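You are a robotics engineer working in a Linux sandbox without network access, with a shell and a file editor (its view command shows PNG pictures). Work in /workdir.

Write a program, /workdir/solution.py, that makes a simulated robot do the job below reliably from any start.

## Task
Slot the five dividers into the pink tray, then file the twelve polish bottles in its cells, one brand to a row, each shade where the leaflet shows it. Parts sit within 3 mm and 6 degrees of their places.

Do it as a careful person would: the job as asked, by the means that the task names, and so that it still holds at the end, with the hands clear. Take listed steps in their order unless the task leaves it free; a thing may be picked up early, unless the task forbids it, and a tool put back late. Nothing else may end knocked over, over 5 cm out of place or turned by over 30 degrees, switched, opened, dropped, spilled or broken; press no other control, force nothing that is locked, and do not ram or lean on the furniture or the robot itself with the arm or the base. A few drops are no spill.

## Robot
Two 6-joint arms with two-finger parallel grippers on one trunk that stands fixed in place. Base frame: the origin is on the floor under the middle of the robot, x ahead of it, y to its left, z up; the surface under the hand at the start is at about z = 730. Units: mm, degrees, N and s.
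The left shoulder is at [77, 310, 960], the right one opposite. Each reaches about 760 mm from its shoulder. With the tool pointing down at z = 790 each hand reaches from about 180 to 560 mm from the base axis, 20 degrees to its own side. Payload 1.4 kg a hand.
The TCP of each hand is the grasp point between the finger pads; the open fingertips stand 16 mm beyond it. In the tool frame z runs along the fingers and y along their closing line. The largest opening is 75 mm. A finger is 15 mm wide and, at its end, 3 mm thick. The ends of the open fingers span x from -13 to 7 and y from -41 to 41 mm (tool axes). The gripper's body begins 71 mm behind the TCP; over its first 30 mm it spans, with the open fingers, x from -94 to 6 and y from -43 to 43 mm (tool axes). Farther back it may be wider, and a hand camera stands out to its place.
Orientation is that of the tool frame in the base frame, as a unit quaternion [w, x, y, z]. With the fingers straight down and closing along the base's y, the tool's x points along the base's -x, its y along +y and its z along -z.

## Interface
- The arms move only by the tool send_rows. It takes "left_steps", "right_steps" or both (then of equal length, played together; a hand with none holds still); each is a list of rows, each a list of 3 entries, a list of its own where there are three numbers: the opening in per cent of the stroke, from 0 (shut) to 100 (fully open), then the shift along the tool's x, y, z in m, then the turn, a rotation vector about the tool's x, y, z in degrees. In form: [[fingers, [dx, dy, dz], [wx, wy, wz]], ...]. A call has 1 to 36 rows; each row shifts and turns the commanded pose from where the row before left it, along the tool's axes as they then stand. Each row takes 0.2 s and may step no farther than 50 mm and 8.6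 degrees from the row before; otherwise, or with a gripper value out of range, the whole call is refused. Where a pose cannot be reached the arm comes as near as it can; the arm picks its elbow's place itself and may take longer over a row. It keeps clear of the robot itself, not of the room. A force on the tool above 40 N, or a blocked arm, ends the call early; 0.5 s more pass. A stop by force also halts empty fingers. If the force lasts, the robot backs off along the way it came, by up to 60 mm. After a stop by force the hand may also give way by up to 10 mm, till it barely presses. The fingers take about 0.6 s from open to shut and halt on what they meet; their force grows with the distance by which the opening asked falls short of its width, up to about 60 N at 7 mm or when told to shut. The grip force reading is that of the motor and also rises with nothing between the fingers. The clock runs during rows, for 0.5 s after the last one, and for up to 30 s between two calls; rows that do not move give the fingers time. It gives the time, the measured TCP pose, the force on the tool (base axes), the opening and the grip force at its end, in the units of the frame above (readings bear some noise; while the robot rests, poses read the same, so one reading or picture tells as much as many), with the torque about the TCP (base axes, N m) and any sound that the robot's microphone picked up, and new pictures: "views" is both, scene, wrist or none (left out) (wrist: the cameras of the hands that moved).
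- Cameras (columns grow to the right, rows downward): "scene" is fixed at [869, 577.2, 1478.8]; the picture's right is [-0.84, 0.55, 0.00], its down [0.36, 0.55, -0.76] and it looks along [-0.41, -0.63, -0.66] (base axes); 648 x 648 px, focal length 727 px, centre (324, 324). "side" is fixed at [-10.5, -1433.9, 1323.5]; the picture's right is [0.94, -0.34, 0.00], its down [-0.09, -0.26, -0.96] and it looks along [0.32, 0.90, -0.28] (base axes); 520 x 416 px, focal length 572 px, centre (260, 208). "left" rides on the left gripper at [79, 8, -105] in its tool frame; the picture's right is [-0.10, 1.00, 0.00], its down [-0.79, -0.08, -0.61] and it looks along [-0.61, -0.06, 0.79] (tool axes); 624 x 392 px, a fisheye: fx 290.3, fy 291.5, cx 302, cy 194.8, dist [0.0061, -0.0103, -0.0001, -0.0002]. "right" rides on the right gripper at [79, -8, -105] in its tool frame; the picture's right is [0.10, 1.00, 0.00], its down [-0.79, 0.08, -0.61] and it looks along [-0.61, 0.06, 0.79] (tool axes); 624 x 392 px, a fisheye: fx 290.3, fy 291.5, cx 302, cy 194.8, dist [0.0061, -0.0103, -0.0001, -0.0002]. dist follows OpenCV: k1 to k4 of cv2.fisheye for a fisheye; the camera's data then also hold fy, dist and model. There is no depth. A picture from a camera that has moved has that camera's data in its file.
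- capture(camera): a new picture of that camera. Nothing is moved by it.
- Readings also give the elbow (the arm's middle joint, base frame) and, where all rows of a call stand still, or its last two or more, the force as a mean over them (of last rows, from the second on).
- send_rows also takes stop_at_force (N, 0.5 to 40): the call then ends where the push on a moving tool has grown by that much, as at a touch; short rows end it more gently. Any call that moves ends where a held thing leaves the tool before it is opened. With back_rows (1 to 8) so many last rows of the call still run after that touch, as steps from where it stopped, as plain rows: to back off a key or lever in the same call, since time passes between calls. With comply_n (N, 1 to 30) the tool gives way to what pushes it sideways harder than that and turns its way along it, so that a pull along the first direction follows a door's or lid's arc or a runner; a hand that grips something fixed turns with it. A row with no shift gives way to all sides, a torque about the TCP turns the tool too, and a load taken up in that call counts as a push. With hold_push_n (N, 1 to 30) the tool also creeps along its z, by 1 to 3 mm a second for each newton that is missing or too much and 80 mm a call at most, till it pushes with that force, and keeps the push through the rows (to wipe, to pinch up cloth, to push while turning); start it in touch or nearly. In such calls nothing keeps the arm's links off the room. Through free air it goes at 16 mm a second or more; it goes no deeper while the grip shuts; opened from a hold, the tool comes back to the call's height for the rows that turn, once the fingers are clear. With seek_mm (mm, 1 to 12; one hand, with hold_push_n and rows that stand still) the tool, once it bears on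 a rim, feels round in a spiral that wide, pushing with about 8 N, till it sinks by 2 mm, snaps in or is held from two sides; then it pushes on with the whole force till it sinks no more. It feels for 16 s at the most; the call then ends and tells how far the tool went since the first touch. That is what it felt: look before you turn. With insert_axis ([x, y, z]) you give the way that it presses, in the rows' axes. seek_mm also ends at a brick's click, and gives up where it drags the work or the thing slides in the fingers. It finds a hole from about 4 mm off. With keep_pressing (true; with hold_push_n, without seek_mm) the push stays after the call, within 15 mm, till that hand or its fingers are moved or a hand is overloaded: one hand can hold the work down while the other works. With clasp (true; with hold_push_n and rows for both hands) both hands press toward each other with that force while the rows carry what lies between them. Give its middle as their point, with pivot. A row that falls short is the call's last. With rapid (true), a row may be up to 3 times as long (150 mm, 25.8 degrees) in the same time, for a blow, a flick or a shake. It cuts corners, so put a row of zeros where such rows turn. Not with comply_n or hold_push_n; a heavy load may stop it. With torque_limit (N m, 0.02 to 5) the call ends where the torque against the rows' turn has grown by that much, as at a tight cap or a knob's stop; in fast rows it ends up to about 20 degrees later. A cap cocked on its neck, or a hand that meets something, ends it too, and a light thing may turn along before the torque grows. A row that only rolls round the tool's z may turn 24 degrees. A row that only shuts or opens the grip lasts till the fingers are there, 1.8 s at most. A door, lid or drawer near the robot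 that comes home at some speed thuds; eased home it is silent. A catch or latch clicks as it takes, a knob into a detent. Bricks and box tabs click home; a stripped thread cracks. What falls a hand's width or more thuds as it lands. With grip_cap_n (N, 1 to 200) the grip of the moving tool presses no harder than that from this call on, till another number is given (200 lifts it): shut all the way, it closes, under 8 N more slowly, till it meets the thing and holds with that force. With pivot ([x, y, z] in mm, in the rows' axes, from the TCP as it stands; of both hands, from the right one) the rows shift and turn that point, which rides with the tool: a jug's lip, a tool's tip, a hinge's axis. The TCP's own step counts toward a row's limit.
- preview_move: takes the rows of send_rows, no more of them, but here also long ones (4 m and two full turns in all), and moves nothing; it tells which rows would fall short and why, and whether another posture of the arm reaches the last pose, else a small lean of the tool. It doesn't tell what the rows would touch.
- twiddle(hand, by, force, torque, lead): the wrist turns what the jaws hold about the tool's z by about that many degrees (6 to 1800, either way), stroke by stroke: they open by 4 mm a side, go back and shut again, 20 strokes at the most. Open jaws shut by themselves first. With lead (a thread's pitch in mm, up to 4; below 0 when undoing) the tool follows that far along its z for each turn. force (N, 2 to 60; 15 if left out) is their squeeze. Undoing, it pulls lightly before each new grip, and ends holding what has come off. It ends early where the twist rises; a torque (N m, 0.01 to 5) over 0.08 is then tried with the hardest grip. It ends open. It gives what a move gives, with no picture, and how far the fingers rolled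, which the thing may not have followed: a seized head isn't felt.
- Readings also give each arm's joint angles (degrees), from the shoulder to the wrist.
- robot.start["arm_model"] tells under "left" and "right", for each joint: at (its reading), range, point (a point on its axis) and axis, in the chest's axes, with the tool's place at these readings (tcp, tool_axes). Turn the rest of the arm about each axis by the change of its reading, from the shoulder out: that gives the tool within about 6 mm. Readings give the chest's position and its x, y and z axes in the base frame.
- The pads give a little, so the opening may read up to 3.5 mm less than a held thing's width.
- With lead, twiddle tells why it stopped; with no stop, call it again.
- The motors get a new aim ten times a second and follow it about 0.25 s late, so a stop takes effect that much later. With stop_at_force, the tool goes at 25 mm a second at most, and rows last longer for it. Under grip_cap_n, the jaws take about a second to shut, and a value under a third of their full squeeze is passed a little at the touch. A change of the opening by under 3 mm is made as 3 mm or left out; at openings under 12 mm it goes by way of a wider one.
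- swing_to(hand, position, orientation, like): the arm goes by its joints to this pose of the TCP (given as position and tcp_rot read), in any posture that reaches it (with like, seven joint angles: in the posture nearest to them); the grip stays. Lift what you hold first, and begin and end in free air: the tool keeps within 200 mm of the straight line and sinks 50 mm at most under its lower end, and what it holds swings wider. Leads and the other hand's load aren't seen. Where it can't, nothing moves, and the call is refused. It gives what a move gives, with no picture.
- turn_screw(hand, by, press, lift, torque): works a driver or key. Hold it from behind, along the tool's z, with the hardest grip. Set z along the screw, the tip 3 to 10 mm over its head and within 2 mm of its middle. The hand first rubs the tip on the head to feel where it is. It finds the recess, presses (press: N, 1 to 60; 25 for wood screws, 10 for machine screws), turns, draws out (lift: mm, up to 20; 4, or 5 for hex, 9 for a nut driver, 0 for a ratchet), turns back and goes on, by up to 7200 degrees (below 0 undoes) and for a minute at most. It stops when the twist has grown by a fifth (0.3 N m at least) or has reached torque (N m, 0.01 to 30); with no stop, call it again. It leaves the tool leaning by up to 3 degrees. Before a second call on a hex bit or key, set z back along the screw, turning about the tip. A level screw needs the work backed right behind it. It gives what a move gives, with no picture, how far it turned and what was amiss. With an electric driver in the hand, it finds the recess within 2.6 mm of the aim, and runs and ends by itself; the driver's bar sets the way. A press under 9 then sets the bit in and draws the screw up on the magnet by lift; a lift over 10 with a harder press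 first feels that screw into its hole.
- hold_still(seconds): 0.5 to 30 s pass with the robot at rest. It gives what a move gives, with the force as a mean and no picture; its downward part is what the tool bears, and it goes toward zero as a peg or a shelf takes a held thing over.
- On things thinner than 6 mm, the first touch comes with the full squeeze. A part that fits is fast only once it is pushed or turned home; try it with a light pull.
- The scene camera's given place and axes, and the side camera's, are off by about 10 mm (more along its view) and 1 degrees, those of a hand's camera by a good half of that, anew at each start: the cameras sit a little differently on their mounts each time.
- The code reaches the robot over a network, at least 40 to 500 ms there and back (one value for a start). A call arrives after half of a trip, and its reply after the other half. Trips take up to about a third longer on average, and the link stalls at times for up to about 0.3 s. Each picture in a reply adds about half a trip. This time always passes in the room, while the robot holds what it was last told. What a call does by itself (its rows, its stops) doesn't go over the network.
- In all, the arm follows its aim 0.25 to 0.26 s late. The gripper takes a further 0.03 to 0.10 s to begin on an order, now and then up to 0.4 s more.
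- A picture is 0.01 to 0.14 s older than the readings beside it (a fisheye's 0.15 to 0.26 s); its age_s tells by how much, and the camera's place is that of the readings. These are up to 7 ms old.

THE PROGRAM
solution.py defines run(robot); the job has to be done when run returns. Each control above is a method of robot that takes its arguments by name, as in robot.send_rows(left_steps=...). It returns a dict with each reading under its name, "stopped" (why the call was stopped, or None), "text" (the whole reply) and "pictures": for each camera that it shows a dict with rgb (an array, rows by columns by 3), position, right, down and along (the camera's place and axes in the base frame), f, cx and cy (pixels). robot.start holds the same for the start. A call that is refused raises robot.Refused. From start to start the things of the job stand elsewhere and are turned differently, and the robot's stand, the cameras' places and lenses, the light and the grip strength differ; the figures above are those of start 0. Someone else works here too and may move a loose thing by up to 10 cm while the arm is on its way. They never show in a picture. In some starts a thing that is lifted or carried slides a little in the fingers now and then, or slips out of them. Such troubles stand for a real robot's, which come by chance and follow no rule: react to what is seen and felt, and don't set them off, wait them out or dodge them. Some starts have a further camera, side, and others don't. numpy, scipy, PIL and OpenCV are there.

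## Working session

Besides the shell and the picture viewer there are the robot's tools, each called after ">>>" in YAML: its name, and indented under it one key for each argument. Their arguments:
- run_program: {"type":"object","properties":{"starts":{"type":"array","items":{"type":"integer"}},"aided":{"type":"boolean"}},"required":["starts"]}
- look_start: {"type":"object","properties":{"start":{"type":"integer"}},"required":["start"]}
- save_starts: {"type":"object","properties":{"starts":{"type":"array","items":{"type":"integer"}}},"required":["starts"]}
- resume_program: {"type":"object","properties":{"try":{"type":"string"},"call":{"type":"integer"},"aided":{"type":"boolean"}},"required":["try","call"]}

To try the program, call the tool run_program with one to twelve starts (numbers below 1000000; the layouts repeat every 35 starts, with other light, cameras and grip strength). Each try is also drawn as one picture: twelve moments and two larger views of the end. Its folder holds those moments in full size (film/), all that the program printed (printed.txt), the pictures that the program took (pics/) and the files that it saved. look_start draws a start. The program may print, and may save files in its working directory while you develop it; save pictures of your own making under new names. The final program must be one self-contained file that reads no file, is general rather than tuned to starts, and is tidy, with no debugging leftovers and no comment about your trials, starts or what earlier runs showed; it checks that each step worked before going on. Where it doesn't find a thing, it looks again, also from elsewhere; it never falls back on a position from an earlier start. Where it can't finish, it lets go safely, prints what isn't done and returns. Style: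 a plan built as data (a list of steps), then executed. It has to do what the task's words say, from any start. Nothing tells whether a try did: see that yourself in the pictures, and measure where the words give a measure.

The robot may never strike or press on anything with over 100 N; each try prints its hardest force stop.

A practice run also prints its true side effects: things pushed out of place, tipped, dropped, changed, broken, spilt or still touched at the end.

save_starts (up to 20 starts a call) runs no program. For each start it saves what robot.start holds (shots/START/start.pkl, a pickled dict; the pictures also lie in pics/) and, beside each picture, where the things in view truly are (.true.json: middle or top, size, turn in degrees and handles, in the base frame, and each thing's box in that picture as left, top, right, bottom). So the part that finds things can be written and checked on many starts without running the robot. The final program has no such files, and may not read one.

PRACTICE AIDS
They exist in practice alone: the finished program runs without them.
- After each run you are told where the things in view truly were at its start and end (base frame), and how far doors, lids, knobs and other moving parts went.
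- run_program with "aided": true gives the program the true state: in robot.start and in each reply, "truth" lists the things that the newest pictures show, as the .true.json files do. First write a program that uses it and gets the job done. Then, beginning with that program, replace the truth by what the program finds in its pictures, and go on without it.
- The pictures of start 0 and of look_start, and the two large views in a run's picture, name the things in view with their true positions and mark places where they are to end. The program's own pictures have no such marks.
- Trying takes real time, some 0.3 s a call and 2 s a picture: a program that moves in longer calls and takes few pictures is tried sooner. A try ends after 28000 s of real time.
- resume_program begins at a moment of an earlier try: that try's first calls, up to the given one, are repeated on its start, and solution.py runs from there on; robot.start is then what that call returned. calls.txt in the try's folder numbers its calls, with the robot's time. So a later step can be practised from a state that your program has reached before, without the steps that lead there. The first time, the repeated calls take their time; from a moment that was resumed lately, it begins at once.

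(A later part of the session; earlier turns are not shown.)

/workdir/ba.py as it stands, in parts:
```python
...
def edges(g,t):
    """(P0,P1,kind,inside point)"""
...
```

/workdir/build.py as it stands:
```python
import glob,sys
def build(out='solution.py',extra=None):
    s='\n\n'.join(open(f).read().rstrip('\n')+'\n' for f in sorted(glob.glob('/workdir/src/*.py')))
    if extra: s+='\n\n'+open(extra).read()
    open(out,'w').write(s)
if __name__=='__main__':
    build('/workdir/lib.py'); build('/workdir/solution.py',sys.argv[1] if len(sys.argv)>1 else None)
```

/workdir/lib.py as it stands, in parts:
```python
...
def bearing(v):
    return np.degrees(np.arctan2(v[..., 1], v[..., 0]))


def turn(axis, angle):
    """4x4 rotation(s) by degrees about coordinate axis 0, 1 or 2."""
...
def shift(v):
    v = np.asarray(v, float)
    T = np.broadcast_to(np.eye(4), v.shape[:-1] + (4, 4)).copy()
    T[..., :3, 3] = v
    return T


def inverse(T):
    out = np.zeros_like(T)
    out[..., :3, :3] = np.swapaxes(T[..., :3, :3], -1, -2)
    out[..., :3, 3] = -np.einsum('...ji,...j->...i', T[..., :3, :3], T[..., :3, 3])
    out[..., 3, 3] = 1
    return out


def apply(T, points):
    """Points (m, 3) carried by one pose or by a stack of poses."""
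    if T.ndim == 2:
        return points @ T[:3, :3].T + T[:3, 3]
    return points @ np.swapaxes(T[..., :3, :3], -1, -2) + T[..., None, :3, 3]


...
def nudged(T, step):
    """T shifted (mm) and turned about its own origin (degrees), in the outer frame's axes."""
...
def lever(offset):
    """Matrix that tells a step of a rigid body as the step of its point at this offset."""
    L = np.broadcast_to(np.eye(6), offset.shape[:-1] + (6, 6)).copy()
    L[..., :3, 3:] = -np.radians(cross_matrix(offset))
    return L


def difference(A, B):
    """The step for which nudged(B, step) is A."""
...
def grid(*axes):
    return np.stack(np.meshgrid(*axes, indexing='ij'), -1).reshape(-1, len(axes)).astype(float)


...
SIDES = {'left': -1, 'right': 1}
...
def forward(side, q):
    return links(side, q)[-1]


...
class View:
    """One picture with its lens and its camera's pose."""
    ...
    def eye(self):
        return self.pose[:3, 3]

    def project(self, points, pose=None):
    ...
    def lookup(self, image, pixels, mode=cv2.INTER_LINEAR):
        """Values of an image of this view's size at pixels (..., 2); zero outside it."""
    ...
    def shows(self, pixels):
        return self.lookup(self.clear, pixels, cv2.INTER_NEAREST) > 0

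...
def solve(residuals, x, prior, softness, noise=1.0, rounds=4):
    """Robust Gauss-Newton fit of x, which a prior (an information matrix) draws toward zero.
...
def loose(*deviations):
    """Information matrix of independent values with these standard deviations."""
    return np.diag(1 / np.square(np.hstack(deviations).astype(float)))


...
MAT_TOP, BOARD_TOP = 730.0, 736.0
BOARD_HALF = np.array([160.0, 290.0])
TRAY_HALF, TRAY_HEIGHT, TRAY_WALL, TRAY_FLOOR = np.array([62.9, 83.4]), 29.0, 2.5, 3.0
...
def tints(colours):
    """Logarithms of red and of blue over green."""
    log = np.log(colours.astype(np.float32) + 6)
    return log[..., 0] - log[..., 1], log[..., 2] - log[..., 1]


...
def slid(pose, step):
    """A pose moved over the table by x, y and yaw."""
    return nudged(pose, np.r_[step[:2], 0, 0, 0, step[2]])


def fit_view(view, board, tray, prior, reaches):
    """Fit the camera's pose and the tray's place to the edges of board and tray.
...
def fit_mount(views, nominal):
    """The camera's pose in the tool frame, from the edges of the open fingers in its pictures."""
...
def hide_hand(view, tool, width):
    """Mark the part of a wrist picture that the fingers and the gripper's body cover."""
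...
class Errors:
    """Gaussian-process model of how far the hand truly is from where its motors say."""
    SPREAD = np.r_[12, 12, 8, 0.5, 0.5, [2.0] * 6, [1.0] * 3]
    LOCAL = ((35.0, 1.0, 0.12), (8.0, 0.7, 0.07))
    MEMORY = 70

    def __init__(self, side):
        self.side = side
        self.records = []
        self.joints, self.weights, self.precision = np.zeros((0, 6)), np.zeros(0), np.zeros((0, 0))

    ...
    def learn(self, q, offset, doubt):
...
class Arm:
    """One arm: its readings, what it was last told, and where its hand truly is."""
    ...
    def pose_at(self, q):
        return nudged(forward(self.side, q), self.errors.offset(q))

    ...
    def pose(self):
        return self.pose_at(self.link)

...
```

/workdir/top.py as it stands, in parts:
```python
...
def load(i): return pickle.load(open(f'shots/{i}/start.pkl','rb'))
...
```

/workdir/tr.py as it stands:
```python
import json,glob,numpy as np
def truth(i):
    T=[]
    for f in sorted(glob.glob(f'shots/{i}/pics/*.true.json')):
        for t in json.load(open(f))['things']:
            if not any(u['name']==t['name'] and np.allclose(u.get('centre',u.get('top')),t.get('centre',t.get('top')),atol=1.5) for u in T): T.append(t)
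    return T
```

View /workdir/v/a.png

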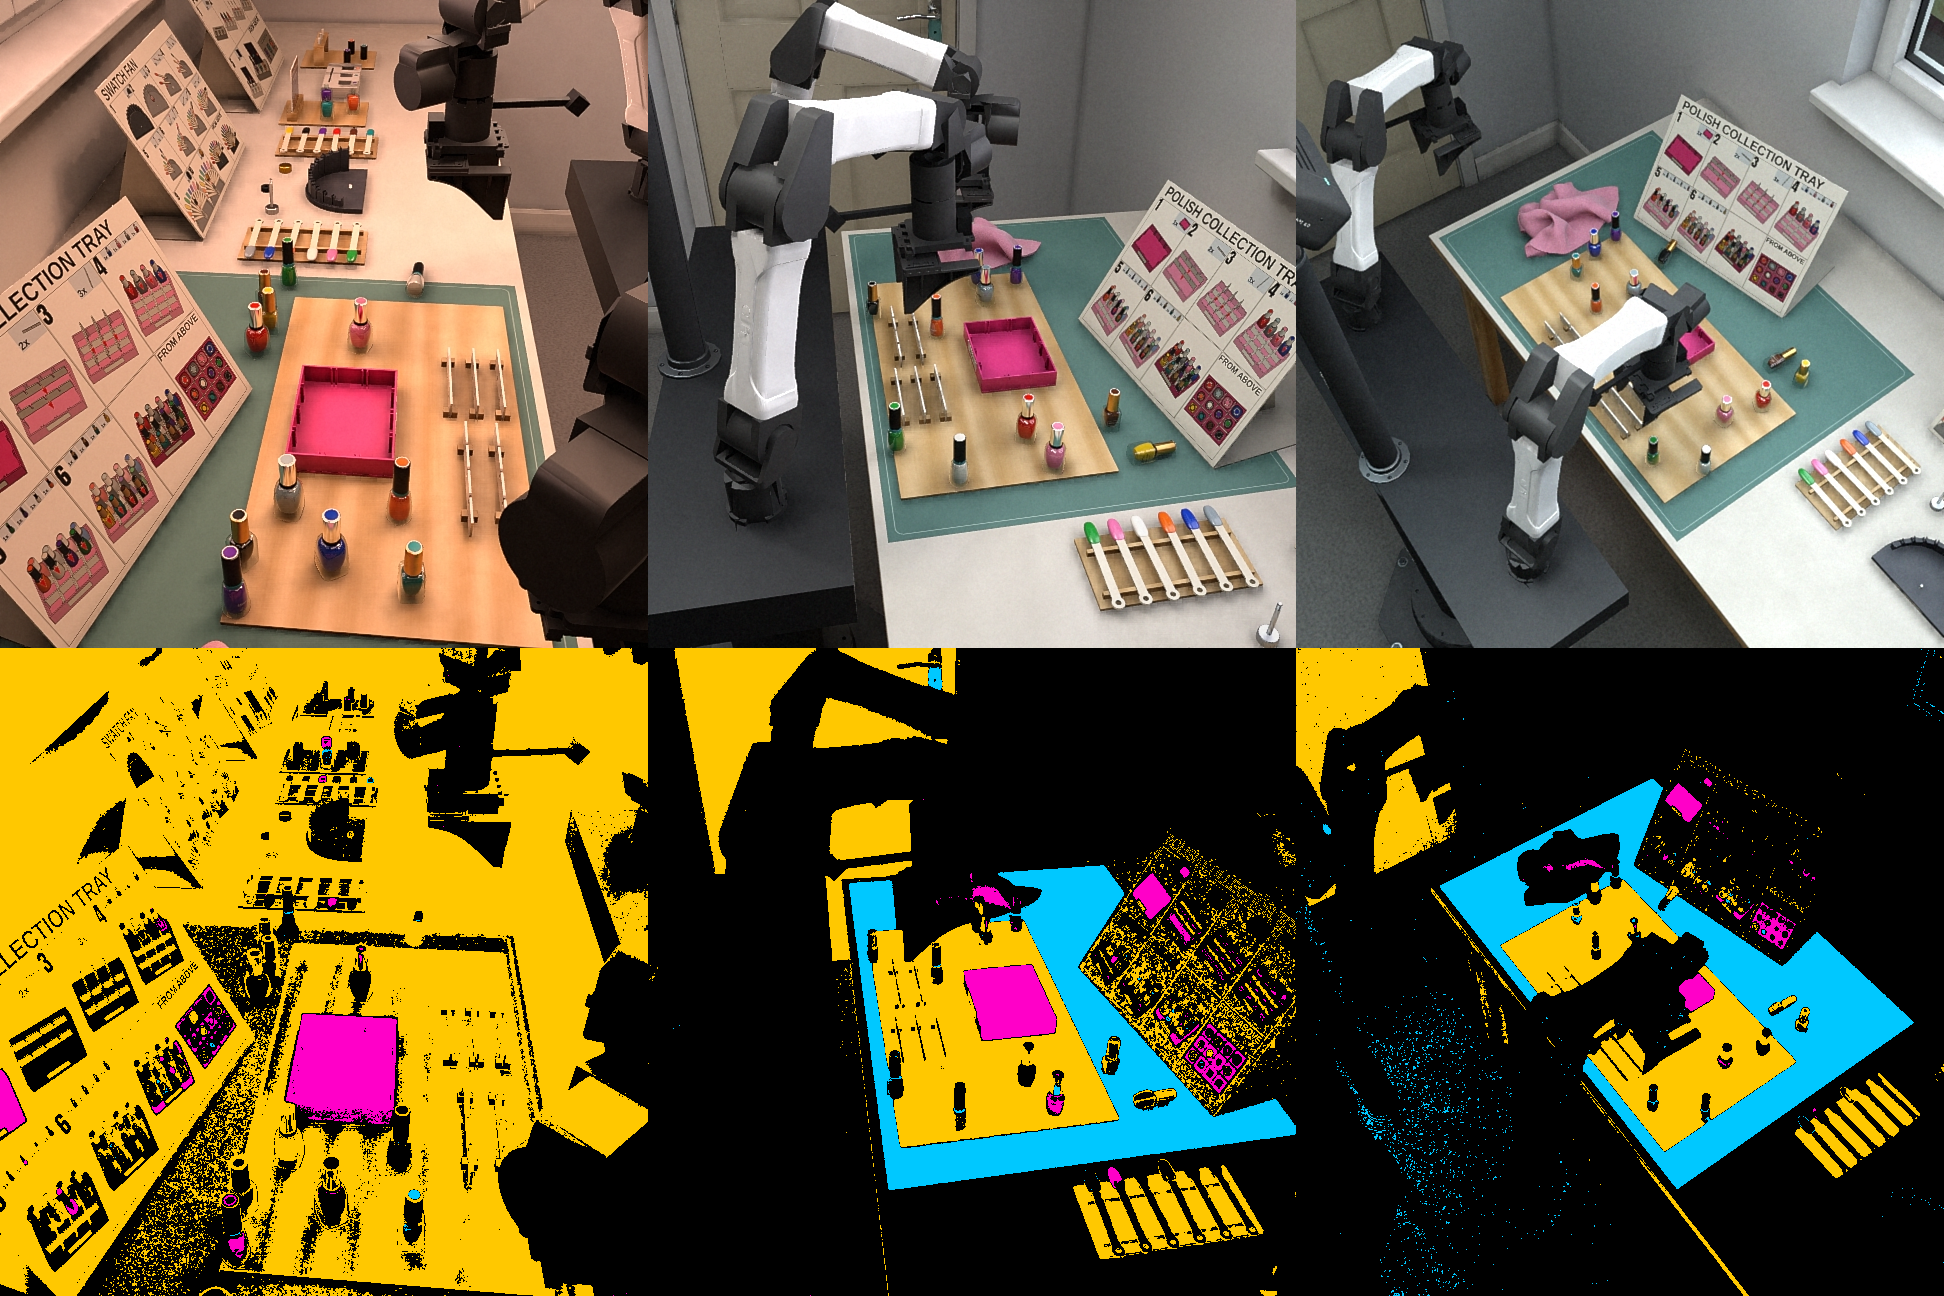

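```bash
cd /workdir && cat > src/f_table.py <<'E'
# ------------------------------------------------------ looking at the table

WOOD_COLOUR, MAT_COLOUR = np.array([200.0, 174, 132]), np.array([100.0, 132, 128])


def find_rectangle(view, around, span, half, low, high):
    """Pose of the rectangle, near a pose and at its height, that is redder than its surroundings."""
    cell, band = 4.0, 20.0
    steps = np.arange(-span, span + 1, cell)
    points = grid(steps, steps, [0])
    sizes = [tuple(2 * np.round((half[::-1] + margin) / cell).astype(int) + 1) for margin in (0, band)]
    best = (-np.inf, around)
    for yaw in np.arange(-30, 31, 3):
        plane = around @ turn(2, yaw)
        pixels = view.project(apply(plane, points)).reshape(len(steps), len(steps), 2)
        red, shown = tints(view.colours(pixels))[0], view.shows(pixels)
        votes = np.float32(np.clip(red - np.median(red[shown]), low, high) * shown)
        within, widened = (cv2.boxFilter(votes, -1, size, normalize=False, borderType=cv2.BORDER_CONSTANT) for size in sizes)
        inner, outer = (np.prod(size) for size in sizes)
        score = (within / inner - (widened - within) / (outer - inner)).ravel()
        if score.max() > best[0]:
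            best = (score.max(), plane @ shift(points[score.argmax()]))
    return best[1]


def box_distance(points, pose, half):
    """Signed distance from a box, or in the plane from a rectangle where half has two entries."""
    over = np.abs((points - pose[:3, 3]) @ pose[:3, :len(half)]) - half
    return np.linalg.norm(np.maximum(over, 0), axis=-1) + np.minimum(over.max(-1), 0)


class Table:
    """Where the board and the tray are. Every picture is placed by their edges."""
    TRAY_DOUBT = loose(3, 3, 1.5)

    def __init__(self, robot):
        self.robot = robot
        self.board = self.tray = None

    def capture(self, camera):
        return View(self.robot.capture(camera=camera)['pictures'][camera])

    def locate(self, view):
        """Search a picture for the board and the tray; tells whether both were found."""
        self.board = find_rectangle(view, shift([450, 0, BOARD_TOP]), 600, BOARD_HALF, -0.25, 0.2)
        self.tray = self.board
        for _ in range(2):
            self.balance(view)
            self.find_tray(view)
            self.place(view, np.diag([20.0, 20, 10, 2, 2, 2]) ** 2)
        return view.counts[0] > 130 and view.counts[1] > 150

    def find_tray(self, view):
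        rise = shift(TRAY_HEIGHT / 2 * Z)
        self.tray = find_rectangle(view, self.board @ rise, 320, TRAY_HALF + 3, 0.3, 0.8) @ inverse(rise)

    def balance(self, view):
        """Set a picture's gains so that board and mat have their usual colours."""
        points = apply(self.board, grid(np.arange(-190, 191, 10), np.arange(-320, 321, 10), [0]))
        outside = box_distance(points, self.board, BOARD_HALF)
        pixels = view.project(points)
        usable = view.shows(pixels) & (box_distance(points, self.tray, TRAY_HALF) > 30)
        gains, weights = [np.zeros(3)], [np.full(3, 0.01)]
        for part, usual in ((outside < -10, WOOD_COLOUR), (outside > 10, MAT_COLOUR)):
            colours = view.lookup(view.rgb, pixels[usable & part])
            if len(colours) > 20:
                middle = np.median(colours, 0)
                gains.append(np.log(usual / (middle + 1)))
                weights.append(min(len(colours), 200) * np.where(middle < 240, 1, 0.1))
        view.gain = np.float32(np.exp(np.average(gains, 0, weights)))

    def place(self, view, doubt):
        """Correct a view's pose and the tray's. Returns the information gained on the view's pose."""
        prior = block_diag(np.linalg.inv(doubt), self.TRAY_DOUBT)
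        spread = np.sqrt(np.diag(doubt))
        widest = np.clip(4 * spread[:3].max() + 15 * spread[3:].max(), 12, 50)
        x, gained, view.counts = fit_view(view, self.board, self.tray, prior, np.r_[np.geomspace(widest, 2, 7), 2])
        view.pose = nudged(view.pose, x[:6])
        if view.counts[1] > 100:
            self.tray = slid(self.tray, x[6:])
        shared = gained[:6, 6:]
        return gained[:6, :6] - shared @ np.linalg.solve(gained[6:, 6:] + self.TRAY_DOUBT, shared.T)

    def place_by_hand(self, view, arm, q):
        """Place a picture that an arm took at these joint angles, and teach the arm where its hand was."""
        guess = arm.pose_at(q)
        view.pose = guess @ arm.mount
        hide_hand(view, guess, arm.width)
        self.balance(view)
        to_eye = lever(view.eye - guess[:3, 3])
        doubt = 4 * arm.errors.doubt(q) + np.diag([1, 1, 1, 0.2, 0.2, 0.2]) ** 2
        gained = self.place(view, to_eye @ doubt @ to_eye.T)
        view.tool = view.pose @ inverse(arm.mount)
        if sum(view.counts) > 120:
            noise = np.linalg.inv(to_eye.T @ gained @ to_eye + 1e-4 * np.eye(6)) + np.diag([0.2] * 3 + [0.04] * 3) ** 2
            arm.errors.learn(q, difference(view.tool, forward(arm.side, q)), 2 * noise)
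        return view

    def look(self, arm):
        return self.place_by_hand(self.capture(arm.name), arm, arm.link)
E
sed -i 's/SPREAD = np.r_\[12, 12, 8,/SPREAD = np.r_[18, 18, 8,/' src/e_arm.py
python3 build.py && cat > t15.py <<'E'
import pickle,time
from lib import *
from tr import truth
np.set_printoptions(precision=1,suppress=True,linewidth=220)
class R:
    def __init__(s,i): s.start=pickle.load(open(f'shots/{i}/start.pkl','rb'))
    def capture(s,camera): return s.start
for i in range(40):
    r=R(i);o=np.array(min(t['centre'] for t in truth(i) if t['name']=='long divider'));out=[i]
    for cam in('left','right','scene'):
        tb=Table(r);v=tb.capture(cam)
        if cam!='scene':
            a=Arm(r,cam);hide_hand(v,a.pose,75)
        ok=tb.locate(v)
        out+=['|',int(ok),(tb.board[:2,3]-o[:2]-[125,-85]).round(),bearing(tb.board[:3,0]).round(),(inverse(tb.board)@tb.tray)[:2,3].round()]
    for h in SIDES:
        a=Arm(r,h);a.mount=fit_mount([View(r.start['pictures'][h])],a.mount);v=tb.look(a);out+=['|',*map(int,v.counts)]
    print(*out)
E
python3 t15.py
```

```text
0 | 0 [-17.  31.] 0.0 [74. -8.] | 0 [-12. -11.] 3.0 [135. -99.] | 1 [35. 15.] 0.0 [61.  1.] | 56 262 | 163 269
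1 | 1 [-34.  -2.] -3.0 [63. -2.] | 0 [-32.  -0.] 3.0 [17. 46.] | 1 [-1. -9.] 0.0 [60.  1.] | 149 290 | 216 182
2 | 1 [-17. -20.] -3.0 [60. -1.] | 1 [-7. 11.] 3.0 [60.  0.] | 1 [-3.  5.] 0.0 [61.  0.] | 146 241 | 212 306
3 | 0 [  7. -28.] -3.0 [75. 61.] | 0 [ 9. -1.] 0.0 [60.  1.] | 1 [-19.  -5.] 0.0 [61. -0.] | 66 239 | 137 310
4 | 0 [-17. -12.] -6.0 [85. 76.] | 1 [-4.  8.] -3.0 [60.  0.] | 1 [-1. -7.] 0.0 [60. -1.] | 210 222 | 218 285
5 | 0 [  1. -31.] 0.0 [95. 78.] | 0 [-2.  5.] -3.0 [24. 42.] | 1 [  9. -11.] 0.0 [61. -5.] | 206 222 | 236 163
6 | 0 [15.  7.] 3.0 [ 37. -57.] | 0 [-34. -56.] 3.0 [61. 56.] | 1 [ 1. -3.] 0.0 [60.  1.] | 164 136 | 17 298
7 | 1 [-17. -19.] 0.0 [72. -8.] | 0 [ 20. -14.] -3.0 [61.  3.] | 1 [-13. -19.] 0.0 [60.  0.] | 146 230 | 103 300
8 | 0 [-14.  -9.] -3.0 [71. 52.] | 1 [-17.   3.] 0.0 [60. -0.] | 1 [15.  3.] 0.0 [60.  0.] | 244 283 | 153 304
9 | 1 [ -9. -31.] 0.0 [59. -0.] | 1 [ 7. 17.] 0.0 [60.  0.] | 1 [ 27. -23.] 0.0 [61.  0.] | 151 265 | 168 287
10 | 0 [3. 7.] 0.0 [69. 68.] | 0 [ 24. -16.] -6.0 [ 83. 115.] | 1 [ 3. -5.] 0.0 [60. -1.] | 160 129 | 119 331
11 | 1 [-2.  0.] -3.0 [60.  0.] | 0 [43. 21.] 0.0 [50. 75.] | 1 [31. -3.] 0.0 [60.  1.] | 249 259 | 185 207
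12 | 0 [ -8. -83.] 3.0 [68. 17.] | 0 [-9. -5.] 0.0 [37. 48.] | 1 [-13.  27.] 0.0 [60.  0.] | 2 234 | 212 206
13 | 0 [  8. -10.] 3.0 [ 76. -59.] | 0 [ -6. -39.] 3.0 [13. 71.] | 0 [23. 15.] 0.0 [338. -73.] | 137 0 | 3 0
14 | 0 [-15.  -7.] 0.0 [75. 20.] | 0 [-3.  5.] 0.0 [ 7. 52.] | 1 [13.  5.] 0.0 [60.  1.] | 193 205 | 230 167
15 | 1 [-1. -1.] 0.0 [60. -1.] | 1 [ 11. -29.] 0.0 [60.  0.] | 1 [-1. -9.] 0.0 [61. -1.] | 188 236 | 172 318
16 | 1 [ 19. -33.] 0.0 [60. -0.] | 0 [11. 67.] 0.0 [13. 62.] | 1 [  3. -13.] 0.0 [60.  1.] | 17 193 | 9 165
17 | 1 [ 17. -67.] 0.0 [60. -0.] | 1 [-3.  5.] 0.0 [60. -0.] | 1 [17.  5.] 0.0 [61.  0.] | 86 252 | 199 308
18 | 1 [-7. 22.] -3.0 [60.  0.] | 1 [-37.  -7.] 6.0 [60.  2.] | 1 [-11.  -7.] 0.0 [61. -0.] | 230 239 | 144 300
19 | 1 [-15.  19.] 0.0 [60. -0.] | 1 [  1. -25.] 0.0 [60.  1.] | 1 [ 1. -1.] 0.0 [60.  1.] | 198 337 | 217 312
20 | 1 [-12. -11.] -3.0 [60. -0.] | 1 [-4. 14.] 3.0 [60.  0.] | 1 [11. 21.] 0.0 [61.  0.] | 193 268 | 217 280
21 | 1 [ 3. -1.] 0.0 [62. -2.] | 1 [ 4. 35.] -6.0 [60.  3.] | 1 [-13. -13.] 0.0 [60.  1.] | 137 293 | 140 296
22 | 1 [  7. -70.] -6.0 [60. -0.] | 0 [-9. 29.] 0.0 [59. -3.] | 1 [11. -3.] 0.0 [60. -0.] | 232 284 | 124 234
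23 | 0 [ -3. -27.] 0.0 [ 80. -61.] | 0 [21. 16.] -3.0 [14. 48.] | 1 [-7. 17.] 0.0 [60.  0.] | 138 323 | 227 167
24 | 0 [  2. -15.] -3.0 [90. 59.] | 0 [  9. -39.] 0.0 [60. -0.] | 1 [-3.  1.] 0.0 [61. -0.] | 185 221 | 128 304
25 | 1 [ 19. -19.] 3.0 [60. -1.] | 0 [  7. -37.] 0.0 [ 98. -73.] | 1 [-25.  19.] 0.0 [61. 37.] | 11 173 | 174 256
26 | 1 [-7. 17.] 3.0 [60. -1.] | 1 [25. -1.] 0.0 [60.  0.] | 1 [-11. -33.] 0.0 [61. -0.] | 95 293 | 160 330
27 | 0 [-13.   9.] 0.0 [96. 96.] | 0 [-6.  3.] 3.0 [  92. -104.] | 1 [-13. -15.] 0.0 [61. -0.] | 187 196 | 198 218
28 | 1 [ 8. 40.] 3.0 [60.  0.] | 0 [-5. -5.] 3.0 [ 108. -112.] | 1 [-17. -31.] 0.0 [60. -1.] | 172 325 | 185 213
29 | 1 [  7. -23.] -3.0 [60. -0.] | 0 [1. 5.] 0.0 [40. 37.] | 1 [-7. -7.] 0.0 [60. -0.] | 191 247 | 229 156
30 | 1 [-45.  78.] -6.0 [ 69. -23.] | 0 [17.  6.] -3.0 [ 50. -95.] | 1 [  3. -27.] 0.0 [61.  0.] | 109 319 | 150 123
31 | 1 [-9. 29.] 0.0 [61. -1.] | 1 [ -5. -67.] 0.0 [67.  5.] | 1 [-1. -3.] 0.0 [60. -0.] | 186 212 | 163 244
32 | 0 [-10. -78.] 3.0 [89. 66.] | 0 [ 14. -38.] -3.0 [ 1. 50.] | 1 [  1. -13.] 0.0 [60.  1.] | 182 200 | 203 188
33 | 1 [ 1. -9.] -6.0 [59.  0.] | 1 [ 27. -26.] -3.0 [60.  0.] | 1 [ -1. -19.] 0.0 [61.  0.] | 230 252 | 171 287
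34 | 0 [20. -6.] 3.0 [117.  45.] | 0 [ -3. -11.] 0.0 [20. 90.] | 1 [-23.   1.] 0.0 [60. -0.] | 185 209 | 219 255
35 | 0 [-9. 71.] 0.0 [ 60. -60.] | 0 [-16.  -8.] 3.0 [ 113. -102.] | 1 [23.  3.] 0.0 [60.  1.] | 151 300 | 202 258
36 | 1 [-17.  -5.] 0.0 [60. -1.] | 0 [-20.   0.] 3.0 [33. 64.] | 1 [-13.  -1.] 0.0 [60.  1.] | 162 324 | 232 254
37 | 1 [-9. -9.] -3.0 [60. -1.] | 1 [-19.  11.] 3.0 [60.  0.] | 1 [-15.   1.] 0.0 [60. -1.] | 185 275 | 184 295
38 | 0 [  3. -28.] -3.0 [78. 57.] | 1 [5. 7.] 0.0 [60.  0.] | 1 [13. -5.] 0.0 [61.  1.] | 220 266 | 180 307
39 | 1 [-21.  -7.] -3.0 [60. -0.] | 1 [-0. -0.] -3.0 [60. -0.] | 1 [11. 37.] 0.0 [60. -1.] | 46 228 | 213 284
```

```bash
cd /workdir && wc -l src/*.py && cat src/a_geometry.py src/b_view.py
```

```text
  173 src/a_geometry.py
  138 src/b_view.py
  100 src/c_board.py
   54 src/d_hand.py
  131 src/e_arm.py
  100 src/f_table.py
  696 total
import itertools
from dataclasses import dataclass, field

import cv2
import numpy as np
from scipy.linalg import block_diag

# ---------------------------------------------------------------- geometry

X, Y, Z = np.eye(3)


def unit(v):
    v = np.asarray(v, float)
    return v / np.maximum(np.linalg.norm(v, axis=-1, keepdims=True), 1e-12)


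def wrap(angle, period=360.0):
    return (angle + period / 2) % period - period / 2


def heading(angle):
    """Level unit vector(s) at an angle in degrees from the x axis."""
    a = np.radians(angle)
    return np.stack([np.cos(a), np.sin(a), np.zeros_like(a)], -1)


def bearing(v):
    return np.degrees(np.arctan2(v[..., 1], v[..., 0]))


def turn(axis, angle):
    """4x4 rotation(s) by degrees about coordinate axis 0, 1 or 2."""
    a = np.radians(np.asarray(angle, float))
    i, j = (axis + 1) % 3, (axis + 2) % 3
    T = np.zeros(a.shape + (4, 4))
    T[..., axis, axis] = T[..., 3, 3] = 1
    T[..., i, i] = T[..., j, j] = np.cos(a)
    T[..., j, i] = np.sin(a)
    T[..., i, j] = -np.sin(a)
    return T


def shift(v):
    v = np.asarray(v, float)
    T = np.broadcast_to(np.eye(4), v.shape[:-1] + (4, 4)).copy()
    T[..., :3, 3] = v
    return T


def inverse(T):
    out = np.zeros_like(T)
    out[..., :3, :3] = np.swapaxes(T[..., :3, :3], -1, -2)
    out[..., :3, 3] = -np.einsum('...ji,...j->...i', T[..., :3, :3], T[..., :3, 3])
    out[..., 3, 3] = 1
    return out


def apply(T, points):
    """Points (m, 3) carried by one pose or by a stack of poses."""
    if T.ndim == 2:
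        return points @ T[:3, :3].T + T[:3, 3]
    return points @ np.swapaxes(T[..., :3, :3], -1, -2) + T[..., None, :3, 3]


def cross_matrix(v):
    return np.cross(np.eye(3), np.asarray(v, float)[..., None, :])


def nudged(T, step):
    """T shifted (mm) and turned about its own origin (degrees), in the outer frame's axes."""
    step = np.asarray(step, float)
    angle = np.radians(np.linalg.norm(step[..., 3:], axis=-1))[..., None, None]
    K = cross_matrix(unit(step[..., 3:]))
    out = shift(T[..., :3, 3] + step[..., :3])
    out[..., :3, :3] = (np.eye(3) + np.sin(angle) * K + (1 - np.cos(angle)) * K @ K) @ T[..., :3, :3]
    return out


def lever(offset):
    """Matrix that tells a step of a rigid body as the step of its point at this offset."""
    L = np.broadcast_to(np.eye(6), offset.shape[:-1] + (6, 6)).copy()
    L[..., :3, 3:] = -np.radians(cross_matrix(offset))
    return L


def difference(A, B):
    """The step for which nudged(B, step) is A."""
    R = A[:3, :3] @ B[:3, :3].T
    v = np.array([R[2, 1] - R[1, 2], R[0, 2] - R[2, 0], R[1, 0] - R[0, 1]]) / 2
    angle = np.arctan2(np.linalg.norm(v), (np.trace(R) - 1) / 2)
    w = unit(v) * angle if angle < 3 else cv2.Rodrigues(R)[0].ravel()
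    return np.r_[A[:3, 3] - B[:3, 3], np.degrees(w)]


def frame(origin, x, y, z):
    T = shift(origin)
    u, _, vt = np.linalg.svd(np.stack([x, y, z], 1))
    T[:3, :3] = u @ vt
    return T


def flat_pose(x, y, z, yaw):
    return shift([x, y, z]) @ turn(2, yaw)


def grid(*axes):
    return np.stack(np.meshgrid(*axes, indexing='ij'), -1).reshape(-1, len(axes)).astype(float)


# -------------------------------------------------------------- kinematics

SIDES = {'left': -1, 'right': 1}
JOINT_LOW = np.array([-148.0, -88, 2, -88, 2, -118])
JOINT_HIGH = np.array([173.0, 118, 175, 88, 178, 118])
UPPER_ARM, FOREARM, WRIST_LINK = 264.0, np.array([245.0, 0, 60]), 74.0
WRIST_TO_TOOL = shift([-44.0, 0, -166.3]) @ turn(1, 180)
STRAIGHT_ELBOW = np.degrees(np.arctan2(FOREARM[2], FOREARM[0]))


def shoulder(side):
    return np.array([60.0, -300.0 * side, 960.0])


def links(side, q):
    """Frames after each of the six joints and of the tool, for joint angles q (..., 6)."""
    q = np.moveaxis(np.asarray(q, float), -1, 0)
    moves = [shift(shoulder(side)) @ turn(2, side * q[0]),
             shift(20 * X) @ turn(1, q[1]),
             shift(UPPER_ARM * Z) @ turn(1, q[2] - 90),
             shift(FOREARM) @ turn(1, q[3] - 90),
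             shift(-WRIST_LINK * Z) @ turn(0, -side * (q[4] - 90)),
             turn(2, -side * q[5]),
             WRIST_TO_TOOL]
    return list(itertools.accumulate(moves, np.matmul))


def forward(side, q):
    return links(side, q)[-1]


def jacobian(side, q):
    """The tool's step for one degree of each joint, (..., 6, 6)."""
    *frames, tool = links(side, q)
    axes = [sign * T[..., :3, axis] for T, axis, sign in zip(frames, (2, 1, 1, 1, 0, 2), (side, 1, 1, 1, -side, -side))]
    return np.stack([np.concatenate([np.radians(np.cross(axis, tool[..., :3, 3] - T[..., :3, 3])), axis], -1)
                     for T, axis in zip(frames, axes)], -1)


def backward(side, T):
    """Elbow-up joint angles for tool pose(s) T; the elbow is straight where the arm is too short."""
    W = T @ inverse(WRIST_TO_TOOL)
    reach = W[..., :3, 3] - shoulder(side)
    swing = bearing(reach)
    R = turn(2, -swing) @ W
    pitch = np.degrees(np.arctan2(R[..., 0, 2], R[..., 2, 2]))
    lean = -np.degrees(np.arcsin(np.clip(R[..., 1, 2], -1, 1)))
    roll = bearing((turn(0, -lean) @ turn(1, -pitch) @ R)[..., :3, 0])
    r = np.hypot(reach[..., 0], reach[..., 1]) - 20 + WRIST_LINK * np.sin(np.radians(pitch))
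    z = reach[..., 2] + WRIST_LINK * np.cos(np.radians(pitch))
    fore = np.linalg.norm(FOREARM)
    cosine = (r * r + z * z - UPPER_ARM ** 2 - fore ** 2) / (2 * UPPER_ARM * fore)
    bend = np.arccos(np.clip(cosine, -1, 1))
    lift = np.degrees(np.arctan2(r, z) - np.arctan2(fore * np.sin(bend), UPPER_ARM + fore * np.cos(bend)))
    elbow = np.degrees(bend) + STRAIGHT_ELBOW
    return np.stack([side * swing, lift, elbow, pitch + 180 - lift - elbow, 90 - side * lean, -side * roll], -1)


def hand_pose(point, azimuth, tilt=0.0, roll=0.0):
    """Tool pose with the camera behind the fingers as seen along the azimuth.

    The fingers lean forward by tilt; roll then turns the tool about them."""
    return shift(point) @ turn(2, azimuth) @ turn(1, -np.asarray(tilt, float)) @ turn(2, roll) @ turn(1, 180)
# ------------------------------------------------------------------ views

CAMERA_AXES = ('right', 'down', 'along')


class View:
    """One picture with its lens and its camera's pose."""

    def __init__(self, picture):
        self.rgb = np.ascontiguousarray(picture['rgb'])
        self.pose = frame(picture['position'], *(picture[k] for k in CAMERA_AXES))
        self.focal = np.array([picture['f'], picture.get('fy', picture['f'])])
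        self.centre = np.array([picture['cx'], picture['cy']])
        self.dist = picture['dist'] if picture.get('model') == 'fisheye' else None
        self.gain = np.ones(3, np.float32)
        self.clear = np.zeros(self.rgb.shape[:2], np.uint8)
        self.clear[2:-2, 2:-2] = 1
        if self.dist is not None:
            rows, columns = np.ogrid[:self.rgb.shape[0], :self.rgb.shape[1]]
            self.clear[np.hypot(columns - self.centre[0], rows - self.centre[1]) > 1.05 * self.focal[0]] = 0

    @property
    def eye(self):
        return self.pose[:3, 3]

    def project(self, points, pose=None):
        pose = self.pose if pose is None else pose
        d = (points - pose[:3, 3]) @ pose[:3, :3]
        if self.dist is None:
            scale = 1 / np.maximum(d[..., 2], 1e-3)
        else:
            r = np.maximum(np.hypot(d[..., 0], d[..., 1]), 1e-9)
            angle = np.minimum(np.arctan2(r, d[..., 2]), 1.6)
            a2, k = angle * angle, self.dist
            scale = angle * (1 + a2 * (k[0] + a2 * (k[1] + a2 * (k[2] + a2 * k[3])))) / r
        return self.centre + self.focal * d[..., :2] * scale[..., None]

    def lookup(self, image, pixels, mode=cv2.INTER_LINEAR):
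        """Values of an image of this view's size at pixels (..., 2); zero outside it."""
        flat = pixels.reshape(-1, 2).astype(np.float32)
        count = len(flat)
        padded = np.zeros((max(1, -(-count // 1024)) * 1024, 2), np.float32)
        padded[:count] = flat
        values = cv2.remap(image, padded.reshape(-1, 1024, 2), None, mode)
        return values.reshape((-1,) + image.shape[2:])[:count].reshape(pixels.shape[:-1] + image.shape[2:])

    def colours(self, pixels):
        return self.lookup(self.rgb, pixels).astype(np.float32) * self.gain

    def shows(self, pixels):
        return self.lookup(self.clear, pixels, cv2.INTER_NEAREST) > 0

    def scale_at(self, point):
        """Pixels per millimetre at a point."""
        return self.focal[0] / np.linalg.norm(point - self.eye)


@dataclass
class Outline:
    """Points on a model's edges, the edges' directions, and the side on which the model lies."""
    points: np.ndarray
    along: np.ndarray
    inward: np.ndarray
    kinds: np.ndarray

    @staticmethod
    def line(a, b, inward, kind, spacing=4.0, trim=2.0):
        a, b = np.asarray(a, float), np.asarray(b, float)
        length = np.linalg.norm(b - a)
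        at = np.linspace(trim, length - trim, max(2, int(length / spacing)))[:, None]
        along = np.tile((b - a) / length, (len(at), 1))
        return Outline(a + at * along, along, np.tile(np.asarray(inward, float), (len(at), 1)), np.full(len(at), kind))

    @staticmethod
    def join(parts):
        return Outline(*(np.concatenate([getattr(p, k) for p in parts]) for k in ('points', 'along', 'inward', 'kinds')))

    def placed(self, T):
        return Outline(apply(T, self.points), self.along @ T[:3, :3].T, self.inward @ T[:3, :3].T, self.kinds)

    def only(self, keep):
        return Outline(self.points[keep], self.along[keep], self.inward[keep], self.kinds[keep])


class Profiles:
    """Colours on short lines across an outline, at half-pixel steps from outside to inside."""
    PAD = 8

    def __init__(self, view, outline, reach):
        self.pixels = view.project(outline.points)
        tangent = unit(view.project(outline.points + 0.1 * outline.along) - self.pixels)
        self.normals = np.stack([-tangent[:, 1], tangent[:, 0]], 1)
        inward = view.project(outline.points + 0.1 * outline.inward) - self.pixels
        self.normals *= np.where((inward * self.normals).sum(1) < 0, -1, 1)[:, None]
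        steps = int(np.ceil(2 * reach)) + self.PAD
        offsets = np.arange(-steps, steps + 1) / 2
        self.lines = self.pixels[:, None] + offsets[None, :, None] * self.normals[:, None]
        self.colours = view.colours(self.lines)
        self.offsets = offsets[self.PAD:-self.PAD]
        shown = view.shows(self.lines)
        self.shown = self.at(shown, -4) & self.at(shown, 4)

    def at(self, values, half_pixels):
        """Values along the lines, taken that much farther inside than each candidate offset."""
        return values[:, self.PAD + half_pixels:values.shape[1] - self.PAD + half_pixels]

    def rise(self, values, half_pixels=2):
        return self.at(values, half_pixels) - self.at(values, -half_pixels)

    def best(self, score, least):
        """Which lines hold an edge, and the pixel at which each has it."""
        score = score * self.shown
        peak = score.argmax(1)
        top = score.max(1, keepdims=True)
        near = np.abs(np.arange(score.shape[1]) - peak[:, None]) <= 5
        weight = np.maximum(score - 0.6 * top, 0) * near
        offset = (weight * self.offsets).sum(1) / np.maximum(weight.sum(1), 1e-9)
        found = (top[:, 0] > least) & (peak > 0) & (peak < score.shape[1] - 1)
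        return found, self.pixels + offset[:, None] * self.normals


def solve(residuals, x, prior, softness, noise=1.0, rounds=4):
    """Robust Gauss-Newton fit of x, which a prior (an information matrix) draws toward zero.

    Returns x, its information matrix and the residuals that are left."""
    x = np.array(x, float)
    for _ in range(rounds):
        r = residuals(x)
        J = np.stack([(residuals(x + step) - r) / 0.01 for step in 0.01 * np.eye(len(x))], 1)
        weight = 1 / (1 + (r / softness) ** 2) / noise ** 2
        information = J.T @ (J * weight[:, None]) + prior
        x -= np.linalg.solve(information, J.T @ (weight * r) + prior @ x)
    return x, information, residuals(x)


def loose(*deviations):
    """Information matrix of independent values with these standard deviations."""
    return np.diag(1 / np.square(np.hstack(deviations).astype(float)))
```

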